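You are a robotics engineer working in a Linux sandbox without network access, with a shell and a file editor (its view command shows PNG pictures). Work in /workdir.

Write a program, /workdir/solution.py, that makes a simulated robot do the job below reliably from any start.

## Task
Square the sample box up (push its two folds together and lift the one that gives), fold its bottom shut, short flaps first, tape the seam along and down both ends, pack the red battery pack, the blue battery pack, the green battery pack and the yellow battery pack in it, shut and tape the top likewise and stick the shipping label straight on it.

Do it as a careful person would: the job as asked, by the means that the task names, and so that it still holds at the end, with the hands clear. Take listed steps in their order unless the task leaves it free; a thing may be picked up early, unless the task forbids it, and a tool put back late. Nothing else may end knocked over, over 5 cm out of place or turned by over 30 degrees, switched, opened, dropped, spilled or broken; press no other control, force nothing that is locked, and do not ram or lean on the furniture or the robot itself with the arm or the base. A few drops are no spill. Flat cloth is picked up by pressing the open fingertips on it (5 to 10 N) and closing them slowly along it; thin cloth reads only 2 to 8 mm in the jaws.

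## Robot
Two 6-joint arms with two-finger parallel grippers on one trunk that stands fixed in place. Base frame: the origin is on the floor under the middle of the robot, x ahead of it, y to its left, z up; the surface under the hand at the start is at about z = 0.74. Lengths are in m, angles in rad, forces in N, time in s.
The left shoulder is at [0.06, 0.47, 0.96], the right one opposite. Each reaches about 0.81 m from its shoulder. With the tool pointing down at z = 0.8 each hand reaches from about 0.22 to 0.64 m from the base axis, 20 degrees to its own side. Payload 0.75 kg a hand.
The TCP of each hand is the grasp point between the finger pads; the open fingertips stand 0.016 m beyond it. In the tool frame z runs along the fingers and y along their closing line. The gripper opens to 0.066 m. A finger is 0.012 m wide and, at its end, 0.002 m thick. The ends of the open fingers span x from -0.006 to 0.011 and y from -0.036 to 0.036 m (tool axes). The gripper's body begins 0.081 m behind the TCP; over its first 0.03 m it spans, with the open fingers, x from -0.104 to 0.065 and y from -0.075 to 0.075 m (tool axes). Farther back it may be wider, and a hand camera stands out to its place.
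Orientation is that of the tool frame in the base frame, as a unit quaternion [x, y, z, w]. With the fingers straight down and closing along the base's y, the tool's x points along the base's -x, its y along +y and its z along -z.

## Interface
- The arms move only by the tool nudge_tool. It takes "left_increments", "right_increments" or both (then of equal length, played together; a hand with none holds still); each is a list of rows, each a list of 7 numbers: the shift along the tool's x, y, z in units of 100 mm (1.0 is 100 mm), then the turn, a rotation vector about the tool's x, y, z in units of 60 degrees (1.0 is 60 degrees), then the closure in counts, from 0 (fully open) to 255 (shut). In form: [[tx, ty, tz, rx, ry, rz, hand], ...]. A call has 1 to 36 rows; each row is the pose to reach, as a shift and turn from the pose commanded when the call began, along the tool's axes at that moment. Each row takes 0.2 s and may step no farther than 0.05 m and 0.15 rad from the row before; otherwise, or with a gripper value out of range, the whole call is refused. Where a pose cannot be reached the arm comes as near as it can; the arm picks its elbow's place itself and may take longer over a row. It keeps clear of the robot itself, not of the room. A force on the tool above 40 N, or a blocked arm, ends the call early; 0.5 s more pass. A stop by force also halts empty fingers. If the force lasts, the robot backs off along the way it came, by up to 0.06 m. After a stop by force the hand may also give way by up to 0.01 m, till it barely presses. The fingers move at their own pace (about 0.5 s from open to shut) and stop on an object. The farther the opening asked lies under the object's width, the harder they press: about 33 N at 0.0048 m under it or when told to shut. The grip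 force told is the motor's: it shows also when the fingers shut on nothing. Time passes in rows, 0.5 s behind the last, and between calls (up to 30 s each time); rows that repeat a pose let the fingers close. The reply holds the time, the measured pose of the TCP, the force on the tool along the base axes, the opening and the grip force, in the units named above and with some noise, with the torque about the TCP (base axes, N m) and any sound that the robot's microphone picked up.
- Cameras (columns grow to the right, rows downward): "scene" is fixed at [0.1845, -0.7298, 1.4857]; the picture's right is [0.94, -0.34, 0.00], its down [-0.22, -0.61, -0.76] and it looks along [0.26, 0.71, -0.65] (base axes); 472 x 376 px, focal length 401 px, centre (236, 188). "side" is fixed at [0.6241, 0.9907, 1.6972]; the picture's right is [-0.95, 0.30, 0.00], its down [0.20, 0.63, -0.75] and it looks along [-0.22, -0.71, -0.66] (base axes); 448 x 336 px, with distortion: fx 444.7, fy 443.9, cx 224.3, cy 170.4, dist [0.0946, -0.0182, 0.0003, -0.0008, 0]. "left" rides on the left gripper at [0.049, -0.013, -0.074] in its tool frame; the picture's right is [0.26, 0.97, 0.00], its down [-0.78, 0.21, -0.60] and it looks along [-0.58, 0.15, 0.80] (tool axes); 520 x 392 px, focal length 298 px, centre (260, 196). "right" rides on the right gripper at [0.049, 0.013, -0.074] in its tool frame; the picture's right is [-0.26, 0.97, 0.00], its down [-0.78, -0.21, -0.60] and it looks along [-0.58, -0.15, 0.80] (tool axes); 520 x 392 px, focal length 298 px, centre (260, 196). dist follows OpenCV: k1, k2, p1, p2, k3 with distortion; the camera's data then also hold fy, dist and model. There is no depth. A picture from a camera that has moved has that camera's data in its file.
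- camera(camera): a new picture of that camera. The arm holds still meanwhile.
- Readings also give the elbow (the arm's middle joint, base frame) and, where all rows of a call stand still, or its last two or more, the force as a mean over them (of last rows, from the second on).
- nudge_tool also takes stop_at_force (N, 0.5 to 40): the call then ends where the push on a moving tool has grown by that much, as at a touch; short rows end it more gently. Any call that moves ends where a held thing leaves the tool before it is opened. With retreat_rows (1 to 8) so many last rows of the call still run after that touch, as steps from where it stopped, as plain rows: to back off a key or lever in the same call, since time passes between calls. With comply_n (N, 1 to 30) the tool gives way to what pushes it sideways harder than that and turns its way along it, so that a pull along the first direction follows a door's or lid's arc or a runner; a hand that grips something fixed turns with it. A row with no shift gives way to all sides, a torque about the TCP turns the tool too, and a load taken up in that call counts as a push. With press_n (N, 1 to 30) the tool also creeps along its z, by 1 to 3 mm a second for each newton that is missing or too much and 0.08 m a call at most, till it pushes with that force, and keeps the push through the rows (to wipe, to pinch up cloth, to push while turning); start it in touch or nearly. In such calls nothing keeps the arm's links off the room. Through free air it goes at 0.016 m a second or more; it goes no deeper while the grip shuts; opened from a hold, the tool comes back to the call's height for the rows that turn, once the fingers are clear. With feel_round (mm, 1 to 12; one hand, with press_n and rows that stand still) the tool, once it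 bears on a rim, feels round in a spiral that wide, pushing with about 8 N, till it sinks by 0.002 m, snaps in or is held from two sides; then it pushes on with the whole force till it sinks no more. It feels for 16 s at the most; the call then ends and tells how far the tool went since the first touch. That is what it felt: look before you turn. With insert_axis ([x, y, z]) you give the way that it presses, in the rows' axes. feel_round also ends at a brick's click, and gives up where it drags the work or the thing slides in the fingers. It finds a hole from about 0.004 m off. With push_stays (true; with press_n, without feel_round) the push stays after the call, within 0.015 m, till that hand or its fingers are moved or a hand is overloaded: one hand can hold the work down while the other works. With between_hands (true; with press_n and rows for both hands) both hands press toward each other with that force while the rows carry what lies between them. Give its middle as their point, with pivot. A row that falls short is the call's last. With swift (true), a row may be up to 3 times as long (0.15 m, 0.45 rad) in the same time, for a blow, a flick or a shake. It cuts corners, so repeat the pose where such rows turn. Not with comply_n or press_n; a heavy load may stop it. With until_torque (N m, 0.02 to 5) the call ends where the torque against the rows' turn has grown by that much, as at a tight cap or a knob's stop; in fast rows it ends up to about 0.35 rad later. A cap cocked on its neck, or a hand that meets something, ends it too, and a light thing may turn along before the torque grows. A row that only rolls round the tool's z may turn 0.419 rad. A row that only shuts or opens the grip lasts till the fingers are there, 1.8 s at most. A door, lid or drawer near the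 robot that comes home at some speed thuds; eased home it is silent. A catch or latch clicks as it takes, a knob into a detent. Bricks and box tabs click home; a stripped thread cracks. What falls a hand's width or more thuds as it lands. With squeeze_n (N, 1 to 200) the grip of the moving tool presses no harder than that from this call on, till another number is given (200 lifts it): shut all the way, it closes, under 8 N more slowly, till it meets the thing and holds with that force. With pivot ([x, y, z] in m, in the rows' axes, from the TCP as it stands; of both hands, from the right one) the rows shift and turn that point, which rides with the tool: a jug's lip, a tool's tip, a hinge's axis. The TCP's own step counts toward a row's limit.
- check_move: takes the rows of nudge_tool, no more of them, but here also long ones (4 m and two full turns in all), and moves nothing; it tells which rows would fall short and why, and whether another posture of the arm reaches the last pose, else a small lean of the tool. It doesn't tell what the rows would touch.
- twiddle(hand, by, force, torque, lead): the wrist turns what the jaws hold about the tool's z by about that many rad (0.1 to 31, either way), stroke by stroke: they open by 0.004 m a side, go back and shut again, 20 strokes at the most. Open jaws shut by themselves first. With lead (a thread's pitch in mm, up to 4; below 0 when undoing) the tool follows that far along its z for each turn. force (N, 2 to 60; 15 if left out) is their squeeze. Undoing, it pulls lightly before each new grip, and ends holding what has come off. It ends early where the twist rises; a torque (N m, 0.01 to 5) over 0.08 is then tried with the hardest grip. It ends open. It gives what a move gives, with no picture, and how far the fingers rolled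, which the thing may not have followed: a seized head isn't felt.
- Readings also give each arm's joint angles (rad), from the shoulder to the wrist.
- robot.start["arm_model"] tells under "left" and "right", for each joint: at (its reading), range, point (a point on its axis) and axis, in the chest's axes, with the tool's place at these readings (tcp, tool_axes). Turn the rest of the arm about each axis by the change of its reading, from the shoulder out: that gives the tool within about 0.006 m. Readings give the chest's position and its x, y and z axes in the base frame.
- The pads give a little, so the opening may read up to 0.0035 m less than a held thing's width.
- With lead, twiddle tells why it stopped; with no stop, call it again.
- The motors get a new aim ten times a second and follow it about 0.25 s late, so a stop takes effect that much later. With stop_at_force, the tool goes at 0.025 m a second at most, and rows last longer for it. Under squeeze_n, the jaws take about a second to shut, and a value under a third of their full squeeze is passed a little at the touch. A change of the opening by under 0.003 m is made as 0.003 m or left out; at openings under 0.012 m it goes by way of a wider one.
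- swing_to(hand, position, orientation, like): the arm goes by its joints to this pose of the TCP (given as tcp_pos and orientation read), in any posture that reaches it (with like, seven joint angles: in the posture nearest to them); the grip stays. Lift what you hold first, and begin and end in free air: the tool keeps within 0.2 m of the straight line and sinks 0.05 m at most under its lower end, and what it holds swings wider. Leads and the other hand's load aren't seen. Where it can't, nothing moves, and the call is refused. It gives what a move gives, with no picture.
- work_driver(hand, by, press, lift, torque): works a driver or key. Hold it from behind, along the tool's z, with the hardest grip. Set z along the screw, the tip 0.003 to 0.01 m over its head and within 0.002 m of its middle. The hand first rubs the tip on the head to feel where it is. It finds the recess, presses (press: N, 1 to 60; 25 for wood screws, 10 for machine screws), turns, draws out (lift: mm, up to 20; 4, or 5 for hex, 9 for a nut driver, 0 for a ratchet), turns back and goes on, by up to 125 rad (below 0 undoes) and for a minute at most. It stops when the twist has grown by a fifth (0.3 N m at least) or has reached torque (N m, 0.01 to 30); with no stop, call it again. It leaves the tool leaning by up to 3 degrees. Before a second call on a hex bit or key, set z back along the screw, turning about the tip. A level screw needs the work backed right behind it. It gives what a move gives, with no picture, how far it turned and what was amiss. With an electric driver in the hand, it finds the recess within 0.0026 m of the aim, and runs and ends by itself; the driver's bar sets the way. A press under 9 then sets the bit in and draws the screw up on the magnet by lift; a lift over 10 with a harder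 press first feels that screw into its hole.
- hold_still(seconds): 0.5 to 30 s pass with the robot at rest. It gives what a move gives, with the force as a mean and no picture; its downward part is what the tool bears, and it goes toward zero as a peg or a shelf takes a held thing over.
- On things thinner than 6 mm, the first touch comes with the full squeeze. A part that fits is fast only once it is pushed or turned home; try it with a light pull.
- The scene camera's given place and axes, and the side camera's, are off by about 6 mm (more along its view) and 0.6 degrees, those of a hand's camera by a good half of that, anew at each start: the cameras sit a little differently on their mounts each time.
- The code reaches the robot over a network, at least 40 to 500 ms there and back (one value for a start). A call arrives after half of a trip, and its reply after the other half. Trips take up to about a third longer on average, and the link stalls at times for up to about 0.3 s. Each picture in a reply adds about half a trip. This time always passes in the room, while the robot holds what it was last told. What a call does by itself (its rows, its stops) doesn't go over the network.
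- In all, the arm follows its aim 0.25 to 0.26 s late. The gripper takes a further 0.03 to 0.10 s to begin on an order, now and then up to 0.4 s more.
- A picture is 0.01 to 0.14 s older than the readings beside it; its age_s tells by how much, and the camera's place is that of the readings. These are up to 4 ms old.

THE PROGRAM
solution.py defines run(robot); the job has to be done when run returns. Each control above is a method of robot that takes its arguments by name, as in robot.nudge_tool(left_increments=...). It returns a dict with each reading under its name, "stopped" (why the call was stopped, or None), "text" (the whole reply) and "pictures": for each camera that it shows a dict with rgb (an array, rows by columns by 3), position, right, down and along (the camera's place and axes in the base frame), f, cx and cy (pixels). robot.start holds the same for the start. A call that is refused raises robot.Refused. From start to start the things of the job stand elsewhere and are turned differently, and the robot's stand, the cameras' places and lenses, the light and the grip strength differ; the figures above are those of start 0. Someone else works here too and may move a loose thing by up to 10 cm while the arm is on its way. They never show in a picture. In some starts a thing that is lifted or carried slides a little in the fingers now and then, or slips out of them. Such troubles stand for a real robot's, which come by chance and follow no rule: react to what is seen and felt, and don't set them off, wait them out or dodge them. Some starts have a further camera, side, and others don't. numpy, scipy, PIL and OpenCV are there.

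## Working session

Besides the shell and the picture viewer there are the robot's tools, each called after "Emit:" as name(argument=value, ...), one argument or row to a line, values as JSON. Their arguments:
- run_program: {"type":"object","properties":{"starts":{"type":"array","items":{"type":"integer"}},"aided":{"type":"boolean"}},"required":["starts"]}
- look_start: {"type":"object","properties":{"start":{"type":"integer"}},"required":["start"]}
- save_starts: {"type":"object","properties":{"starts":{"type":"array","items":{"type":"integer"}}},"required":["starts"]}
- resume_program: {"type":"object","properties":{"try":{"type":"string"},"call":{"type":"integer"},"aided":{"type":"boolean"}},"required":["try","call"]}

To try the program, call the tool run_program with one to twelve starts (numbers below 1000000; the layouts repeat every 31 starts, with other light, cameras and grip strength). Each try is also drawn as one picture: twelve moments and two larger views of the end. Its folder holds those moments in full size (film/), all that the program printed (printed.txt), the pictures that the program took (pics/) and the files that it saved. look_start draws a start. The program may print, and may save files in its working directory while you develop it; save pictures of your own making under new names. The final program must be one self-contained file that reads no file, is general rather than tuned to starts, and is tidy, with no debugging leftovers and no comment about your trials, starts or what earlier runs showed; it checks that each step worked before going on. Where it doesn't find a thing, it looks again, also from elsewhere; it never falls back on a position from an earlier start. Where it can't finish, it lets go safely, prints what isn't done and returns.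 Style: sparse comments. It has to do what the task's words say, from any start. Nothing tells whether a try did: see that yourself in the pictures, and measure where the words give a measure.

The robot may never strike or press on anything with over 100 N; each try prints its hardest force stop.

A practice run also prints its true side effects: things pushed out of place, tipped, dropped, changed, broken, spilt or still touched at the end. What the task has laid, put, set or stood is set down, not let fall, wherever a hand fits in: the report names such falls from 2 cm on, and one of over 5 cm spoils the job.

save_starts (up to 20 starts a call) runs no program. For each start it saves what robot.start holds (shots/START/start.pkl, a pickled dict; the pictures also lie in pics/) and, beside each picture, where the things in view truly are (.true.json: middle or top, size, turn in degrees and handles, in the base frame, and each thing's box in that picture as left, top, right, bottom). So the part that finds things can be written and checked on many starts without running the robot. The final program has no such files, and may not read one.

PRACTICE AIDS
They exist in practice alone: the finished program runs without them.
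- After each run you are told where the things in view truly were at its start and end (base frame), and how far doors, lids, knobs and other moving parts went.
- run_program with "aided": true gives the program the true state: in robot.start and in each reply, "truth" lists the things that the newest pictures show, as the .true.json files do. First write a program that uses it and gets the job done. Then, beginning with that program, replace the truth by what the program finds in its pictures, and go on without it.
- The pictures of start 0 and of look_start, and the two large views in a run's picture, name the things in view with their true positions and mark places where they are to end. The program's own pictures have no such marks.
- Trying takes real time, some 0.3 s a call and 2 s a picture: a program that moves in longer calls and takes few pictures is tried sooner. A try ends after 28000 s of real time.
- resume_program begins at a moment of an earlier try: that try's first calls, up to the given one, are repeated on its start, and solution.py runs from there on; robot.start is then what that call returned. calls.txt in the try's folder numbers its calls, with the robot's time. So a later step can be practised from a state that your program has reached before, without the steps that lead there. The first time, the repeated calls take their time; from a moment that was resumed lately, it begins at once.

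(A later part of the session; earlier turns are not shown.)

```bash
cd /workdir; sed -n 830,1218p p/e_job.py
```

```text
        def press(h, angle):
            T, way = self.on_long_flap(h, angle, False, np.interp(angle, [-60, 0], [35, 20]))
            return T, way * 4 * np.clip(-angle / 50, 0, 1)

        def inside(h, z):
            return shift(press(h, 0)[0], Z * z - SIDE[h] * self.rim()[2] * 0.012)

        self.both({h: [[inside(h, 0.05), inside(h, 0), press(h, -85)[0]]] for h in HANDS}, (SHUT, SHUT))
        self.expect(long=-40)
        rig.settle(*HANDS, near=0.002)
        rig.follow({h: [inside(h, 0)] + [press(h, angle) for angle in np.linspace(0, -85, 9)] for h in HANDS},
                   step=0.008, rest=1)
        rig.follow({h: [press(h, -60)[0], press(h, -38)[0], up(press(h, -25)[0], 0.07)] for h in HANDS}, step=0.012)
        self.find_box()
        if self.flaps()[:2].max() > -25:
            raise Trouble('the long flaps are not spread')

    # ------------------------------------------------------------ tape

    def find_gun(self):
        """It is laid flat if need be. Its home goes along with it if someone else has moved it."""
        before = self.at('gun')
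        for count in range(10):
            x = self.bench.at['gun'][:4]
            guesses = [(Gun(), x)] + [(TiltedGun(), np.r_[x, 0, 0])] * self.gun_handled
            tilted = self.bench.find('gun', *guesses, hands=['right'] * (1 + (count > 0)))
            if self.gun_off(x[:3])[0] < 0.05:
                if not tilted:
                    break
                if count:
                    self.right_gun()
        else:
            raise Trouble('the tape gun does not lie flat')
        if not self.gun_handled:
            self.gun_home = (before if self.gun_home is None else self.gun_home) + self.at('gun') - before
        self.gun_handled = False

    def right_gun(self):
        """Off what it leans on, from its edge on to its plate, or from its hub on to its edge."""
        G, (_, _, yaw, _, roll, _) = self.bench.place('gun'), self.bench.at['gun']
        if np.cos(roll) > 0.7:
            self.slide_gun(self.gun_home)
        elif np.cos(roll) > -0.7:
            x, y, z = apply(G, Gun.ROLL)
            self.lay_down('gun', Gun(), flat(x, y, yaw + np.pi * (roll < 0)), 0.026, z - TABLE + 0.026, (55, 38), OPEN)
        else:
            x, y, z = apply(G, Gun.HANDLE[0][:3, 3] + 0.012 * X)
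            self.lay_down('gun', Gun(), flat(x, y, yaw + np.pi), 0.08, z - TABLE - 0.017, (85, 72), 50, (0, 15, -20, -40))

    def gun_off(self, x):
        return gap(flat(*x), flat(*self.at('gun')))

    @staticmethod
    def gun_way(x, H):
        """Tool poses that lift the gun from x and roll it upright, low over the table."""
        G, aside = flat(*x), Y * np.clip(-0.42 - x[1], 0, 0.15)
        return [shift(G @ about(HeldGun.PINCH, turn(X, share * np.pi / 2)), Z * z + aside * share) @ inv(H)
                for z, share in ((0, 0), (0.02, 0), (0.035, 0.15), (0.05, 0.3), (0.08, 0.65), (0.11, 1))]

    def handy(self, x, limit):
        """The nearest place, turned from x by up to the limit, from which the wrist can roll the gun upright."""
        arm = self.rig.arm['right']
        for angle in rad(np.arange(0, limit + 1, 3)):
            turned = plan(flat(*x) @ about(HeldGun.PINCH, turn(Z, angle)))
            way = self.gun_way(turned, HeldGun.GRIPPED)
            for q in arm.postures(way[0]):
                Q = arm.track(q, way)
                if Q is not None and q[3] > 0 and q[4] > 0.2 and arm.margin(Q) > 0.15:
                    return turned, q
        return None, None

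    def slide_gun(self, goal):
        """By its handle, the way that keeps clearest of other things. If that is too far off, it is dragged nearer."""
        if goal is None:
            raise Trouble('the tape gun is out of reach')
        bench, G, here = self.bench, self.bench.place('gun'), self.at('gun')
        change = np.r_[(goal - here)[:2], wrap(goal[2] - here[2])]
        ways = [[here + change * share, here + change] for share in product((0.5, 0.1, 0.9), repeat=3)]
        holds = [(G @ tip(HeldGun.PINCH + [along, 0, 0.005], lean(X, tilt), k * Y), abs(tilt) / 20 - 20 * along)
                 for along, tilt, k in product((-0.015, -0.05), (0, 12, 25, 40, -12), (1, -1)) if tilt >= 0 or along < -0.03]
        if np.abs(change).max() > 0.15:
            ways.sort(key=lambda way: bench.crowding('gun', swept(dots((0.15, 0.05), 0.03), [here, *way])))
        self.gun_handled = True
        x = self.slide('gun', holds, ways[0], 50)
        if x is not None:
            bench.note('gun', Gun(), np.r_[x, 0])
        else:
            nearer = here + 0.12 * unit([0.4 - here[0], -0.38 - here[1], 0])
            self.drag('gun', [nearer], apply(G, Gun.ROLL + 0.026 * Z), (-30, 30, -60, 60, 90))

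    def take_gun(self):
        rig, h = self.rig, 'right'
        for _ in range(6):
            self.find_gun()
            x, q = self.handy(self.at('gun'), 9)
            if q is None or self.gun_off(self.gun_home)[0] > 0.05:
                self.slide_gun(self.handy(self.gun_home, 60)[0])
                continue
            way = self.gun_way(x, HeldGun.GRIPPED)
            over, near = (shift(way[0], Z * z - 0.03 * way[0][:3, 2]) for z in (0.085, 0.04))
            if self.approach('gun', (h, [over, near]), rig.arm[h].nearest(rig.arm[h].postures(over), q)):
                break
        else:
            raise Trouble('the tape gun is not where it was seen')
        rig.jaws(h, 50)
        rig.follow({h: way[0]}, step=0.008)
        rig.settle(h)
        self.gun_handled, self.gun_rest = True, q
        self.bench.note('gun', Gun(), np.r_[x, 0])
        rig.jaws(h, SHUT)
        if not 0.016 < rig.width[h] < 0.028:
            rig.jaws(h, 50)
            raise Trouble('the tape gun is not in the fingers')
        self.hold_gun(HeldGun.GRIPPED)
        rig.blocks['gun'] = []
        rig.follow({h: way[1:]}, step=0.01)
        self.gun_rest = rig.goal[h]

    def hold_gun(self, H):
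        arm, self.gun = self.rig.arm['right'], H
        arm.carry(np.c_[apply(H, Gun.BALLS[:, :3]), Gun.BALLS[:, 3]], 4.0, apply(H, [0.02, 0, 0.025]))
        arm.point = apply(H, Gun.ROLLER)

    def measure_gun(self, least):
        """Takes note if it has slid in the fingers by more than the least. Tells whether it is still well held."""
        view, model = self.rig.shoot('right')[0], HeldGun(self.gun)
        view.place = self.rig.arm['right'].eye
        x = model.measure(view)
        self.hold_gun(model.place(x * (np.linalg.norm(x[:3]) > least)))
        return self.rig.width['right'] > 0.016 and np.linalg.norm(apply(self.gun - model.GRIPPED, model.PINCH)) < 0.012

    def return_gun(self):
        rig, h = self.rig, 'right'
        arm, over = rig.arm[h], self.gun_way(self.at('gun'), self.gun)[-1]
        if rig.width[h] > 0.012 and gap(rig.aim(h), over)[0] > 0.2:
            rig.go(h, arm.nearest(arm.postures(over), self.gun_rest), step=0.025)
        if rig.width[h] > 0.012:
            with suppress(Trouble):  # it may touch down early
                self.measure_gun(0.007)
                way = self.gun_way(self.at('gun'), self.gun)
                rig.follow({h: way[-2:0:-1]}, step=0.01)
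                rig.settle(h)
                rig.follow({h: way[0]}, step=0.004, rest=1)
        self.bench.note('gun', Gun(), np.r_[apply(rig.now(h), self.gun[:3, 3])[:2], self.at('gun')[2], 0])
        self.gun, arm.point = None, TIP
        arm.carry()
        rig.jaws(h, 50)
        rig.follow({h: shift(rig.aim(h), 0.085 * Z - 0.03 * rig.aim(h)[:3, 2])})

    def stow_gun(self):
        for _ in range(4):
            self.find_gun()
            if (self.gun_off(self.gun_home) < [0.03, rad(20)]).all():
                return
            self.slide_gun(self.gun_home)
        raise Trouble('the tape gun is not back in its place')

    def sealed(self):
        _, a, b = self.rim()
        return self.taped('left', -a, lean(a, 38)) and self.taped('right', a, lean(b - 0.6 * a, 58))

    def shut_box(self):
        return StiffCarton('upright', np.degrees(self.bench.model['box'].other_end)), np.r_[self.bench.at['box'][:5], [np.pi / 2] * 4]

    def tape(self):
        """The box has no berth any more once a strip lies on it."""
        if self.berth is not None and (gap(flat(*self.at('box')), flat(*self.berth)) > [0.022, 0.09]).any():
            self.slide_box(self.berth)
        if self.berth is not None or not self.sealed():
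            self.lay_strip()
            self.find_box()
            if not self.sealed():
                raise Trouble('the tape does not hold the seam and both ends')
        self.bench.note('box', *self.shut_box())

    def lay_strip(self):
        """Up the far end, along the seam while the left hand holds the flaps, and down the near end."""
        rig, h, radius, force = self.rig, 'right', 0.012, 6
        top, a, b = self.rim()
        top, W = top + Z * Carton.BOARD / 2, HALF_LENGTH + radius

        def roll(d, z, pitch, along=0.0, down=0.0):
            R = turn(b, rad(pitch)) @ np.column_stack([a, Z, -b])
            return pose(top + a * d + Z * z - R @ Gun.ROLLER, R) @ inv(self.gun), a * along - Z * down

        def run(*stations, step=0.004, rest=0, pressing=None):
            rig.follow({h: [roll(*station) for station in stations]}, step=step, swing=0.06, rest=rest)
            if pressing is None:
                rig.settle(h, tries=2, near=0.0015)
            else:
                rig.steer(h, pressing)

        def astride(z):
            return tip(top - a * 0.015 + Z * z, lean(a, 40), b, [-0.003, 0, 0.016])

        def beside(k, y, z):
            return tip(top + b * y + Z * z, lean(-b, 40), k * a)

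        rig.park('left')
        self.take_gun()
        start = shift(roll(0.13, 0.06, 60)[0], -b * 0.15)
        postures = [q for q in rig.arm[h].postures(start) if q[4] > 0]
        if not postures:
            raise Trouble('the seam is out of reach')
        rig.go(h, postures[0], step=0.025)
        if not self.measure_gun(0):
            raise Trouble('the tape gun has slid in the fingers')
        for checked in (False, True):
            rig.enter('left', [[astride(0.07), astride(0)]], OPEN, skip=['box'])
            if checked or self.confirm_box(['left']):
                break
        rig.settle('left', near=0.002)
        self.expected = [self.shut_box()]
        rig.follow({'left': [astride(0.045), (astride(0.015), -6 * Z)]}, step=0.008)
        rig.steer('left', Z)
        rig.follow({'left': [(astride(0), -10 * Z), (astride(0), -15 * Z)]}, step=0.006)
        run((0.14, 0.055, 68), (W + 0.01, 0.025, 74), step=0.02)
        if not self.measure_gun(0.007):
            raise Trouble('the tape gun has slid in the fingers')
        run((W + 0.008, -0.01, 78), (W + 0.007, -0.036, 82), step=0.008)
        run((W, -0.036, 82), (W, -0.036, 82, -force), rest=2, pressing=a)
        for z, pitch in ((-0.022, 81), (-0.008, 78)):
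            run((W, z, pitch, -force, -1), step=0.003, pressing=a)
        run((W, -0.006, 78), (W, radius + 0.002, 75))
        run((W - 0.017, radius + 0.003, 75))
        run((W - 0.017, radius, 75), (W - 0.017, radius, 75, 0, force), rest=1, pressing=Z)
        self.berth = None
        for d in (0.085, 0.055):
            run((d, radius, 75, -1, force), step=0.005, pressing=Z)
        rig.follow({'left': [astride(0.005), shift(astride(0.04), -a * 0.02)]}, step=0.01)
        k, q, _ = rig.choose('left', [[beside(k, 0.09, 0.04), beside(k, 0.056, 0)] for k in (1, -1)], skip=['box', h])
        k = (1, -1)[k]
        rig.sweep('left', q, grip=OPEN)
        rig.follow({'left': beside(k, 0.056, 0.02)})
        rig.settle('left', tries=1, near=0.002)
        rig.follow({'left': [beside(k, 0.056, 0.002), (beside(k, 0.056, 0.002), -12 * Z)]}, step=0.006)
        for d, pitch in ((0.02, 70), (-0.02, 63), (-0.055, 55), (-0.085, 45), (-0.108, 35)):
            run((d, radius, pitch, -1, force), step=0.006, pressing=Z)
        run((-0.11, radius, 35), (-W - 0.003, radius, 35), (-W - 0.003, -0.008, 35))
        run((-W, -0.008, 35), (-W, -0.008, 35, force), rest=1, pressing=a)
        for z in (-0.026, -0.045):
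            run((-W, z, 35, force, 1), pressing=a)
        rig.follow({h: [roll(-W, -0.045, 35), roll(-W - 0.008, -0.041, 35), roll(-W - 0.012, 0.085, 35)]}, step=0.01)
        rig.follow({'left': [beside(k, 0.056, 0.01), beside(k, 0.17, 0.1)]})
        self.return_gun()

    def taped(self, h, end, way):
        """Whether the strip, deeper in colour than the card, lies down this end and, clear of glare, on the seam beyond."""
        top, _, b = self.rim()
        corner = top + end * HALF_LENGTH + Z * Carton.BOARD / 2
        view = self.rig.look(h, corner, way, 0.24)
        tone = np.log(cv2.GaussianBlur(view.rgb, (0, 0), 1) + np.float32(6))

        def depth(line, *offsets):
            points = np.vstack([line + b * y for y in offsets])
            values = sample(tone[..., 0] - tone[..., 2], view.project(points))[view.shows(points)]
            return np.median(values) if len(values) > 4 else np.nan

        def covered(along, near, far):
            line = corner - np.outer(np.linspace(near, far, 9), along)
            card = depth(line, -0.06, -0.045, 0.045, 0.06)
            return [not depth(line, y, y * 1.6) < card + 0.15 for y in (-0.007, 0.007)]

        return all(covered(end, 0.1, 0.16) + covered(end, 0.16, 0.21)) and any(covered(Z, 0.014, 0.028))

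    # ------------------------------------------------------------ label

    def label_paths(self):
        """Ways to take the label, more steeply if the box is near, and to lay it on the box."""
        L, options = self.bench.place('label'), []
        middle = flat(*self.at('box'), self.rim()[0][2] + Carton.BOARD / 2) @ pose(0.02 * X)
        for h, k, pitch, yaw in product(HANDS, (1, -1), (65, 55, 45, 35), (0, 12, 24)):
            way = turn(Z, rad(-SIDE[h] * yaw)) @ X
            top = middle @ pose(np.clip(0.015 * SIDE[h] - middle[1, 3], -0.03, 0.03) * Y)

            def held(d, z, pitch):
                return tip([d, 0, z], lean(way, pitch), k * Z)

            if L[2, 0] < 0.3:
                A = L @ held(-0.048, 0, pitch)
                draw = [up(shift(A, -0.045 * A[:3, 2]), 0.04), shift(A, -0.025 * A[:3, 2]), A]
                draw += [L @ held(-0.048 - d, z + t * (65 - pitch) / 1000, pitch + t * (63 - pitch))
                         for d, z, t in ((0.015, 0.01, 0.15), (0.04, 0.03, 0.5), (0.08, 0.05, 0.85), (0.12, 0.11, 1))]
            else:  # by its upper end, and turned round
                A = L @ FLIP @ held(-0.048, 0, pitch)
                draw = [shift(A, -0.07 * A[:3, 2]), shift(A, -0.035 * A[:3, 2]), A]
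                draw += [up(about(A[:3, 3], turn(Z, k * SIDE[h] * np.pi * t)) @ shift(A, -0.03 * L[:3, 0] * [1, 1, 0]), z)
                         for z, t in ((0.03, 0), (0.1, 0), (0.12, 0.5), (0.12, 1))]
            lay = [top @ held(d, z, 63)
                   for d, z in ((-0.031, 0.1), (-0.031, 0.065), (-0.039, 0.045), (-0.045, 0.02), (-0.048, 0.007))]
            away = [top @ held(*station) for station in ((-0.059, 0.008, 60), (-0.066, 0.018, 54), (-0.072, 0.06, 50))]
            room = min((outside(block, apply(T, Arm.BODY[:, :3])) - Arm.BODY[:, 3]).min()
                       for T in draw for block in self.rig.blocks['box'])
            options.append((h, draw + lay + away, (65 - pitch) / 15 + yaw / 12 + 200 * max(0, 0.018 - room), top))
        return options

    def stick_label(self):
        """A label that has left the fingers early is taken again, or rubbed down if it lies on the box."""
        if self.label_goal is not None and self.find_label():
            self.rub_label(*self.over_label(self.bench.place('label'), HANDS))
        else:
            self.lay_label()
        if not self.find_label():
            raise Trouble('the label is not on the box')
        if abs(wrap(self.at('label')[2] - self.at('box')[2], np.pi / 2)) > rad(10):
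            print('the label is not straight')

    def find_label(self):
        """Tells whether it is on the box."""
        x = self.bench.at['label']
        guesses = [(self.bench.model['label'], x)]
        if self.label_goal is not None:
            guesses += [(Label(), self.label_home), (LeaningLabel(self.label_home), np.r_[self.label_home, 1]),
                        (Label(self.label_goal[2, 3] - TABLE), np.r_[plan(self.label_goal), 0])]
        self.bench.find('label', *guesses, hands=[self.nearer(x[:3] * [1, 1, 0])])
        return np.hypot(*(self.at('label') - self.at('box'))[:2]) < 0.11

    def lay_label(self):
        rig, bench = self.rig, self.bench
        for _ in range(3):
            self.find_label()
            option, q = self.easiest(self.label_paths(), ['label', 'feeder'])
            if not option:
                raise Trouble('the label is out of reach')
            if self.approach('label', option, q):
                break
        else:
            raise Trouble('the label is not where it was seen')
        h, path, _, goal = option
        draw, lay, away = path[:8], path[8:12], path[12:]
        rig.jaws(h, 155)
        rig.follow({h: draw[2]}, step=0.008)
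        rig.settle(h)
        rig.jaws(h, SHUT)
        if self.label_goal is None:
            self.label_home, rig.blocks['feeder'] = bench.at['label'], rig.blocks['label'][1:]
        self.label_goal = goal
        rig.follow({h: draw[3:]}, step=0.008)
        bench.note('label', Label(goal[2, 3] - TABLE), np.r_[plan(goal), 0])
        rig.settle(h)
        rig.follow({h: lay}, step=0.005)
        rig.settle(h, tries=1)
        other, dab = self.over_label(goal, [OTHER[h]])
        self.press_label(other, dab, 0.04, 0)
        self.press_label(other, dab, 0.004, 0, stay=True)
        rig.jaws(h, 215)
        rig.follow({h: away}, step=0.005)
        rig.follow({other: [dab(0.004, 0, 0), dab(0.004, 0, 0.012), dab(0.035, 0, 0.02)]})
        rig.park(h)
        self.rub_label(other, dab)

    def over_label(self, L, hands):
        """Brings shut fingers over the label at L; gives the hand, and its pose for a place on the label."""
        def dab(h, k, slant, d, y, z):
            return L @ tip([d, y, z], lean(-SIDE[h] * Y, slant), k * X)

        options = [(way[0], [dab(*way, 0.035, 0, 0.06)] + [dab(*way, *p, 0) for p in RUBBED], way[2] / 30, way)
                   for way in product(hands, (1, -1), (15, 30, 45))]
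        option, q = self.easiest(options, ['box', 'label'])
        if not option:
            raise Trouble('the label is out of reach')
        self.rig.go(option[0], q, SHUT)
        return option[0], partial(dab, *option[3])

    def press_label(self, h, dab, d, y, stay=False):
        self.rig.follow({h: [dab(d, y, 0.012), dab(d, y, 0), (dab(d, y, 0), -7 * Z)]}, step=0.008, rest=1)
        if not stay:
            self.rig.follow({h: [dab(d, y, 0), dab(d, y, 0.012)]})

    def rub_label(self, h, dab):
        for d, y in RUBBED:
            self.press_label(h, dab, d, y)
        self.rig.follow({h: dab(0.035, 0, 0.07)})
        self.rig.park(h)

    def steps(self):
        def closing(end):
            return [('fold the short %s flaps' % end, self.fold_short_flaps),
                    *[('turn the box for taping', self.slide_box, TAPE_STATION)] * (end == 'bottom'),
                    ('fold the long %s flaps' % end, self.fold_long_flaps), ('tape the ' + end, self.tape),
                    ('put the tape gun back', self.stow_gun)]

        return [('find the things', self.bench.survey), ('clear the place for the box', self.tidy, self.in_the_way),
                ('bring the box to its place', self.bring_box), ('fetch the far packs', self.tidy, self.far_off),
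                ('square the box up', self.square), ('stand the box bottom up', self.stand_up), *closing('bottom'),
                ('turn the box over', self.turn_over), ('place the box for packing', lambda: self.slide_box(self.station())),
                ('spread the top flaps', self.spread_long_flaps),
                *[('pack the %s battery pack' % name, self.pack, name) for name in PACKS], *closing('top'),
                ('stick the label on', self.stick_label)]
```

```bash
cd /workdir; cat p/b_rig.py
```

```text
class Rig:
    """Both arms, commanded in calibrated base coordinates, with a force that the fingertips are to exert."""

    def __init__(self, robot):
        self.robot = robot
        self.arm = {h: Arm(h) for h in HANDS}
        self.q, self.width = {}, {}
        self.take(robot.start)
        self.sent, self.goal, self.trim, self.heading, self.push = {}, {}, {}, {}, {}
        self.grip = {h: OPEN for h in HANDS}
        self.blocks = {'platform': [(pose([0, 0, 0.44]), [0.185, 0.6, 0.405])],
                       'back row': [(pose([0.98, 0, 0.74]), [0.3, 1.0, 0.09]), (pose([1.03, 0, 0.74]), [0.3, 1.0, 0.3])]}
        self.lens = {}
        for h, arm in self.arm.items():
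            self.lens[h] = arm.eye = inv(arm.fk(self.q[h])) @ camera_pose(robot.start['pictures'][h])
        self.floor = 0.86
        self.random = np.random.default_rng(0)
        self.adrift = set()
        for h in HANDS:
            self.restart(h, self.q[h])

    def restart(self, h, q):
        self.sent[h] = self.goal[h] = q
        self.trim[h], self.heading[h], self.push[h] = np.zeros(6), np.zeros(6), np.zeros(3)

    def take(self, reply):
        self.last = reply
        for h, arm in self.arm.items():
            rough = np.delete(reply[h + '_joint angles'], 2)
            T = pose(reply[h + '_tcp_pos'], Rot.from_quat(reply[h + '_orientation']).as_matrix())
            q = arm.nearest(arm.ik(T), rough)
            self.q[h] = q if q is not None and np.abs(q - rough).max() < 0.01 else rough
            self.width[h] = reply[h + '_width']

    def now(self, h):
        return self.arm[h].tool(self.q[h])

    def aim(self, h):
        return self.arm[h].tool(self.goal[h])

    def miss(self, h):
        point = self.arm[h].point
        return apply(self.now(h), point) - apply(self.aim(h), point)

    def force(self, h):
        return np.array(self.last[h + '_wrist_force'])

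    def commands(self, h, track, pushes):
        """The postures to command so that the soft joints follow the track."""
        out = [self.sent[h]]
        for q, push in zip(track, pushes):
            self.heading[h] = np.clip(self.heading[h] + (q - self.goal[h]) / 0.006, -1, 1)
            self.goal[h], self.push[h] = q, push
            out.append(q + self.trim[h] + self.arm[h].lead(q, self.heading[h], push))
        return np.array(out)

    def play(self, tracks, grips=None, pushes=None):
        """Runs joint tracks of equal length."""
        self.grip.update(grips or {})
        commands = {h: self.commands(h, track, pushes[h] if pushes else [self.push[h]] * len(track))
                    for h, track in tracks.items()}
        sizes = np.max([[gap(self.arm[h].fk(a), self.arm[h].fk(b)) / [0.046, 0.14] for a, b in zip(Q, Q[1:])]
                        for h, Q in commands.items()], (0, 2))
        times = [(k, (i + 1) / n) for k, n in enumerate(sizes.astype(int) + 1) for i in range(n)]
        for first in range(0, len(times), 36):
            rows = {}
            for h, Q in commands.items():
                back, rows[h] = inv(self.arm[h].fk(self.sent[h])), []
                for k, t in times[first:first + 36]:
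                    self.sent[h] = Q[k] * (1 - t) + Q[k + 1] * t
                    D = back @ self.arm[h].fk(self.sent[h])
                    rows[h].append(np.r_[D[:3, 3] * 10, rotvec(D[:3, :3]) * 3 / np.pi, self.grip[h]].tolist())
            self.call('nudge_tool', tracks, **{h + '_increments': rows[h] for h in rows})

    def call(self, control, hands, **arguments):
        """After a call that ends early, the commanded pose is known only roughly until the arm has swung."""
        try:
            self.take(getattr(self.robot, control)(**arguments))
            if self.last['stopped']:
                raise Trouble(self.last['stopped'])
            if 'out of reach' in self.last['text']:
                raise FellShort('a pose was out of reach')
        except (Trouble, self.robot.Refused) as cause:
            for h in hands:
                self.restart(h, self.q[h])
                self.adrift.add(h)
            raise cause if isinstance(cause, Trouble) else Trouble(str(cause))

    def follow(self, paths, step=0.02, swing=0.08, rest=0):
        """Moves in straight lines through stations, each a pose or a (pose, force); both hands keep in step."""
        legs = {h: [(self.aim(h), self.push[h])] + [S if isinstance(S, tuple) else (S, np.zeros(3))
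                                                    for S in (P if isinstance(P, list) else [P])]
                for h, P in paths.items()}
        poses, pushes = {h: [] for h in legs}, {h: [] for h in legs}
        for k in range(1, len(next(iter(legs.values())))):
            sizes = [(*gap(P[k - 1][0], P[k][0]), np.linalg.norm(P[k][1] - P[k - 1][1])) for P in legs.values()]
            n = max(1, int(np.ceil((np.array(sizes) / [step, swing, 3.0]).max() - 1e-6)))
            for (h, P), t in product(legs.items(), np.arange(1, n + 1) / n):
                poses[h].append(blend(P[k - 1][0], P[k][0], t))
                pushes[h].append(P[k - 1][1] * (1 - t) + P[k][1] * t)
        tracks = {h: self.arm[h].track(self.goal[h], P + P[-1:] * rest) for h, P in poses.items()}
        for h, track in tracks.items():
            if track is None:
                raise Trouble('the %s hand cannot reach %s' % (h, poses[h][-1][:3, 3].round(2)))
        self.play(tracks, None, {h: F + F[-1:] * rest for h, F in pushes.items()})

    def sweep(self, h, *postures, grip=None, step=0.035):
        """Moves along straight lines in joint space."""
        arm, track = self.arm[h], [self.goal[h]]
        for q in postures:
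            fine = np.linspace(track[-1], q, 9)
            sizes = [gap(arm.fk(a), arm.fk(b)) / [step, step * 3.3] for a, b in zip(fine, fine[1:])]
            n = max(1, int(np.ceil(8 * max(np.max(sizes), np.abs(fine[1] - fine[0]).max() / 0.16))))
            track += list(np.linspace(track[-1], q, n + 1)[1:])
        self.trim[h], self.push[h] = self.trim[h] * 0.5, np.zeros(3)
        self.play({h: track[1:]}, None if grip is None else {h: grip})

    def settle(self, *hands, tries=3, near=0.0012):
        """Trims the command until the readings agree with the goal."""
        for _ in range(tries):
            off = [h for h in hands if (gap(self.now(h), self.aim(h)) > [near, near * 10]).any()]
            if not off:
                break
            for h in off:
                self.trim[h] = np.clip(self.trim[h] + 0.8 * (self.goal[h] - self.q[h]), -0.06, 0.06)
            self.play({h: [self.goal[h]] for h in off})

    def steer(self, h, free):
        """Trims away the error of the working point, except along the way in which it presses."""
        arm, e = self.arm[h], -self.miss(h)
        w = rotvec(self.aim(h)[:3, :3] @ self.now(h)[:3, :3].T)
        q = self.goal[h] + arm.offsets
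        J = np.vstack([arm.levers(q, arm.point).T, 0.15 * arm.joints(q)[1].T])
        step = np.linalg.solve(J.T @ J + 1e-4 * np.eye(6), J.T @ np.r_[e - free * (e @ free), w * 0.15])
        self.trim[h] = np.clip(self.trim[h] + 0.7 * step, -0.06, 0.06)

    def wait(self, seconds):
        self.take(self.robot.hold_still(seconds=float(seconds)))

    def jaws(self, h, count):
        self.play({h: [self.goal[h]] * 2}, {h: count})

    def room(self, h, Q, floor=None, fingers=True, skip=()):
        """The least distance from things and from the other arm, for each posture."""
        centres, radii = self.arm[h].balls(Q, self.width[h], fingers)
        d = centres[..., 2] - (self.floor if floor is None else floor)
        for name, blocks in self.blocks.items():
            for block in blocks * (name not in skip):
                d = np.minimum(d, outside(block, centres))
        if OTHER[h] not in skip:
            others, sizes = self.arm[OTHER[h]].balls(self.goal[OTHER[h]], self.width[OTHER[h]])
            d = np.minimum(d, (np.linalg.norm(centres[:, :, None] - others[0], axis=-1) - sizes).min(-1) - 0.005)
        return np.minimum((d - radii).min(1), self.arm[h].own_room(Q))

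    def route(self, h, q):
        """A clear way: straight in the joints, in a low arch with a load, else the shortest through random postures."""
        arm, start = self.arm[h], self.goal[h]
        ends = self.room(h, [start, q])

        def clear(way):
            Q = np.vstack([np.linspace(a, b, int(np.abs(b - a).max() / 0.04) + 2) for a, b in zip(way, way[1:])])
            need = np.min([end - 0.002 + 0.06 * np.abs(Q - e).max(1) for end, e in zip(ends, (start, q))], 0)
            return (self.room(h, Q) >= np.minimum(need, 0.025)).all()

        def between(t, spread):
            noise = self.random.normal(size=6) * [0.5, 0.5, 0.5, 1, 1, 0.7] - [0.4, 0.5, 0, 0, 0, 0]
            return np.clip(start + (q - start) * t + noise * spread, arm.LOW + 0.05, arm.HIGH - 0.05)

        def arch(rise, t):
            middle = start + (q - start) * t
            a, m, b = (apply(arm.tool(e), TIP) for e in (start, middle, q))
            return arm.moved(middle, a + (b - a) * t + Z * rise * np.sin(np.pi * t) - m)

        if clear([start, q]):
            return [q]
        for rise in np.arange(0, 0.2, 0.025) if arm.weight else []:
            way = [start, *[arch(rise, t) for t in np.arange(1, 6) / 6], q]
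            if arm.margin(np.array(way)) > 0.03 and clear(way):
                return way[1:]
        for spread in (0.3, 0.6, 1.0, 1.5):
            ways = [[start, between(self.random.random(), spread), q] for _ in range(120)]
            ways += [[start, between(0.1, spread), between(0.9, spread), q] for _ in range(240)]
            for way in sorted(ways, key=lambda w: np.linalg.norm(np.diff(w, axis=0), axis=1).sum()):
                if self.room(h, way[1:-1]).min() > 0.015 and clear(way):
                    return way[1:]
        raise Trouble('there is no clear way for the %s hand' % h)

    def go(self, h, q, grip=None, step=0.035):
        """Moves through free air, by swinging the joints where the wrist does not follow."""
        with suppress(FellShort):
            self.sweep(h, *self.route(h, q), grip=grip, step=step)
        if np.abs(self.q[h] - q).max() > 0.3:
            self.restart(h, self.q[h])
            self.adrift.add(h)
        if h in self.adrift:
            for via in self.route(h, q):
                T = self.arm[h].fk(via)
                self.call('swing_to', [h], hand=h, position=T[:3, 3].tolist(), like=np.insert(via, 2, 0).tolist(),
                          orientation=Rot.from_matrix(T[:3, :3]).as_quat().tolist())
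                self.restart(h, via)
            self.adrift.remove(h)

    def choose(self, h, paths, costs=None, skip=()):
        """Of several paths, each starting in free air: the index of the easiest, its first posture and its cost."""
        arm, fixed, found = self.arm[h], {'platform', 'back row'}, []
        for k, path in enumerate(paths):
            path = path[:1] + [blend(A, B, t) for A, B in zip(path, path[1:])
                               for t in np.linspace(0, 1, 2 + int(max(gap(A, B) / [0.09, 0.5])))[1:]]
            for q in arm.postures(path[0]):
                Q = arm.track(q, path)
                if Q is None or arm.margin(Q) < 0.025 or np.abs(np.diff(Q[:, 3], prepend=q[3])).max() > 1.2:
                    continue
                air = self.room(h, Q[0], skip=[name for name in skip if name in HANDS])[0]
                loose = min(self.room(h, Q, 0, False, {*skip, *fixed}).min(),
                            self.room(h, Q, 0, True, {*self.blocks} - {'label'} | {*skip, *HANDS}).min())
                room = min(air, self.room(h, Q, TABLE + 0.01, False, {*self.blocks} - fixed | {*HANDS}).min()), loose
                cost = np.abs(q - self.goal[h]) @ [0.2, 0.2, 0.2, 0.3, 0.2, 0.15] + 0.3 * np.abs(Q[:, 3]).max()
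                cost += 10 * max(0, 0.25 - arm.margin(Q)) + 5 * max(0, 0.35 - np.abs(Q[:, 4]).min())
                cost += 200 * sum(max(0, 0.012 - d) for d in room) + 0.3 * np.abs(np.diff(Q[:, 3], prepend=q[3])).max()
                if min(room) > -0.004:
                    found.append((k, q, cost + (0 if costs is None else costs[k])))
        if not found:
            raise Trouble('the %s hand cannot get to its work' % h)
        return min(found, key=lambda e: e[2])

    def enter(self, h, paths, grip=None, costs=None, skip=()):
        k, q, _ = self.choose(h, paths, costs, skip)
        self.go(h, q, grip)
        return k

    def park(self, h):
        self.go(h, np.array([0.35, -0.35, 1.75, 0, 1.65, 0.35]), OPEN)

    def shoot(self, h):
        """A picture with the fingers and the other arm masked out, and the posture that it was taken in."""
        arm, other = self.arm[h], OTHER[h]
        self.play({h: [self.goal[h]] * 3})
        picture = self.robot.camera(camera=h)['pictures'][h]
        q = arm.nearest(arm.ik(camera_pose(picture) @ inv(self.lens[h])), self.q[h])
        q = self.q[h] if q is None or np.abs(q - self.q[h]).max() > 0.05 else q
        view = View(picture, arm.tool(q) @ arm.eye)
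        if self.grip[h] == OPEN:
            view.free *= arm.free
        centres, radii = self.arm[other].balls(self.q[other], self.width[other])
        depths = apply(inv(view.place), centres[0])[:, 2]
        for uv, radius, depth in zip(view.project(centres[0]), radii, depths):
            if depth > 0.05:
                cv2.circle(view.free, tuple(map(int, uv)), int((radius + 0.01) / depth * view.f), 0, -1)
        return view, q

    def look(self, h, target, way=None, far=0.28):
        """A view of the target from a place that is easy to reach, if possible along the given way."""
        arm, paths, costs = self.arm[h], [], []
        sight, headings = arm.eye[:3, :3] @ unit([0, -0.15, 1]), np.arange(18) * np.pi / 9
        turns = [turn(Z, a) @ frame(lean(X, pitch), Y) for a, pitch in product(headings, (-20, -5, 10))]
        if way is not None and way[2] > -0.6:
            turns = [frame(way, turn(way, a) @ Z) @ frame(sight, Y).T for a in headings]
        for R, more in product(turns, (0, 0.06)):
            paths.append([pose(target - R @ (sight * (far + more) + arm.eye[:3, 3]), R)])
            costs.append(3 * more + (-0.6 * R[2, 0] if way is None else 3 * np.linalg.norm(R @ sight - way)))
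        self.enter(h, paths, OPEN, costs)
        return self.shoot(h)[0]
```

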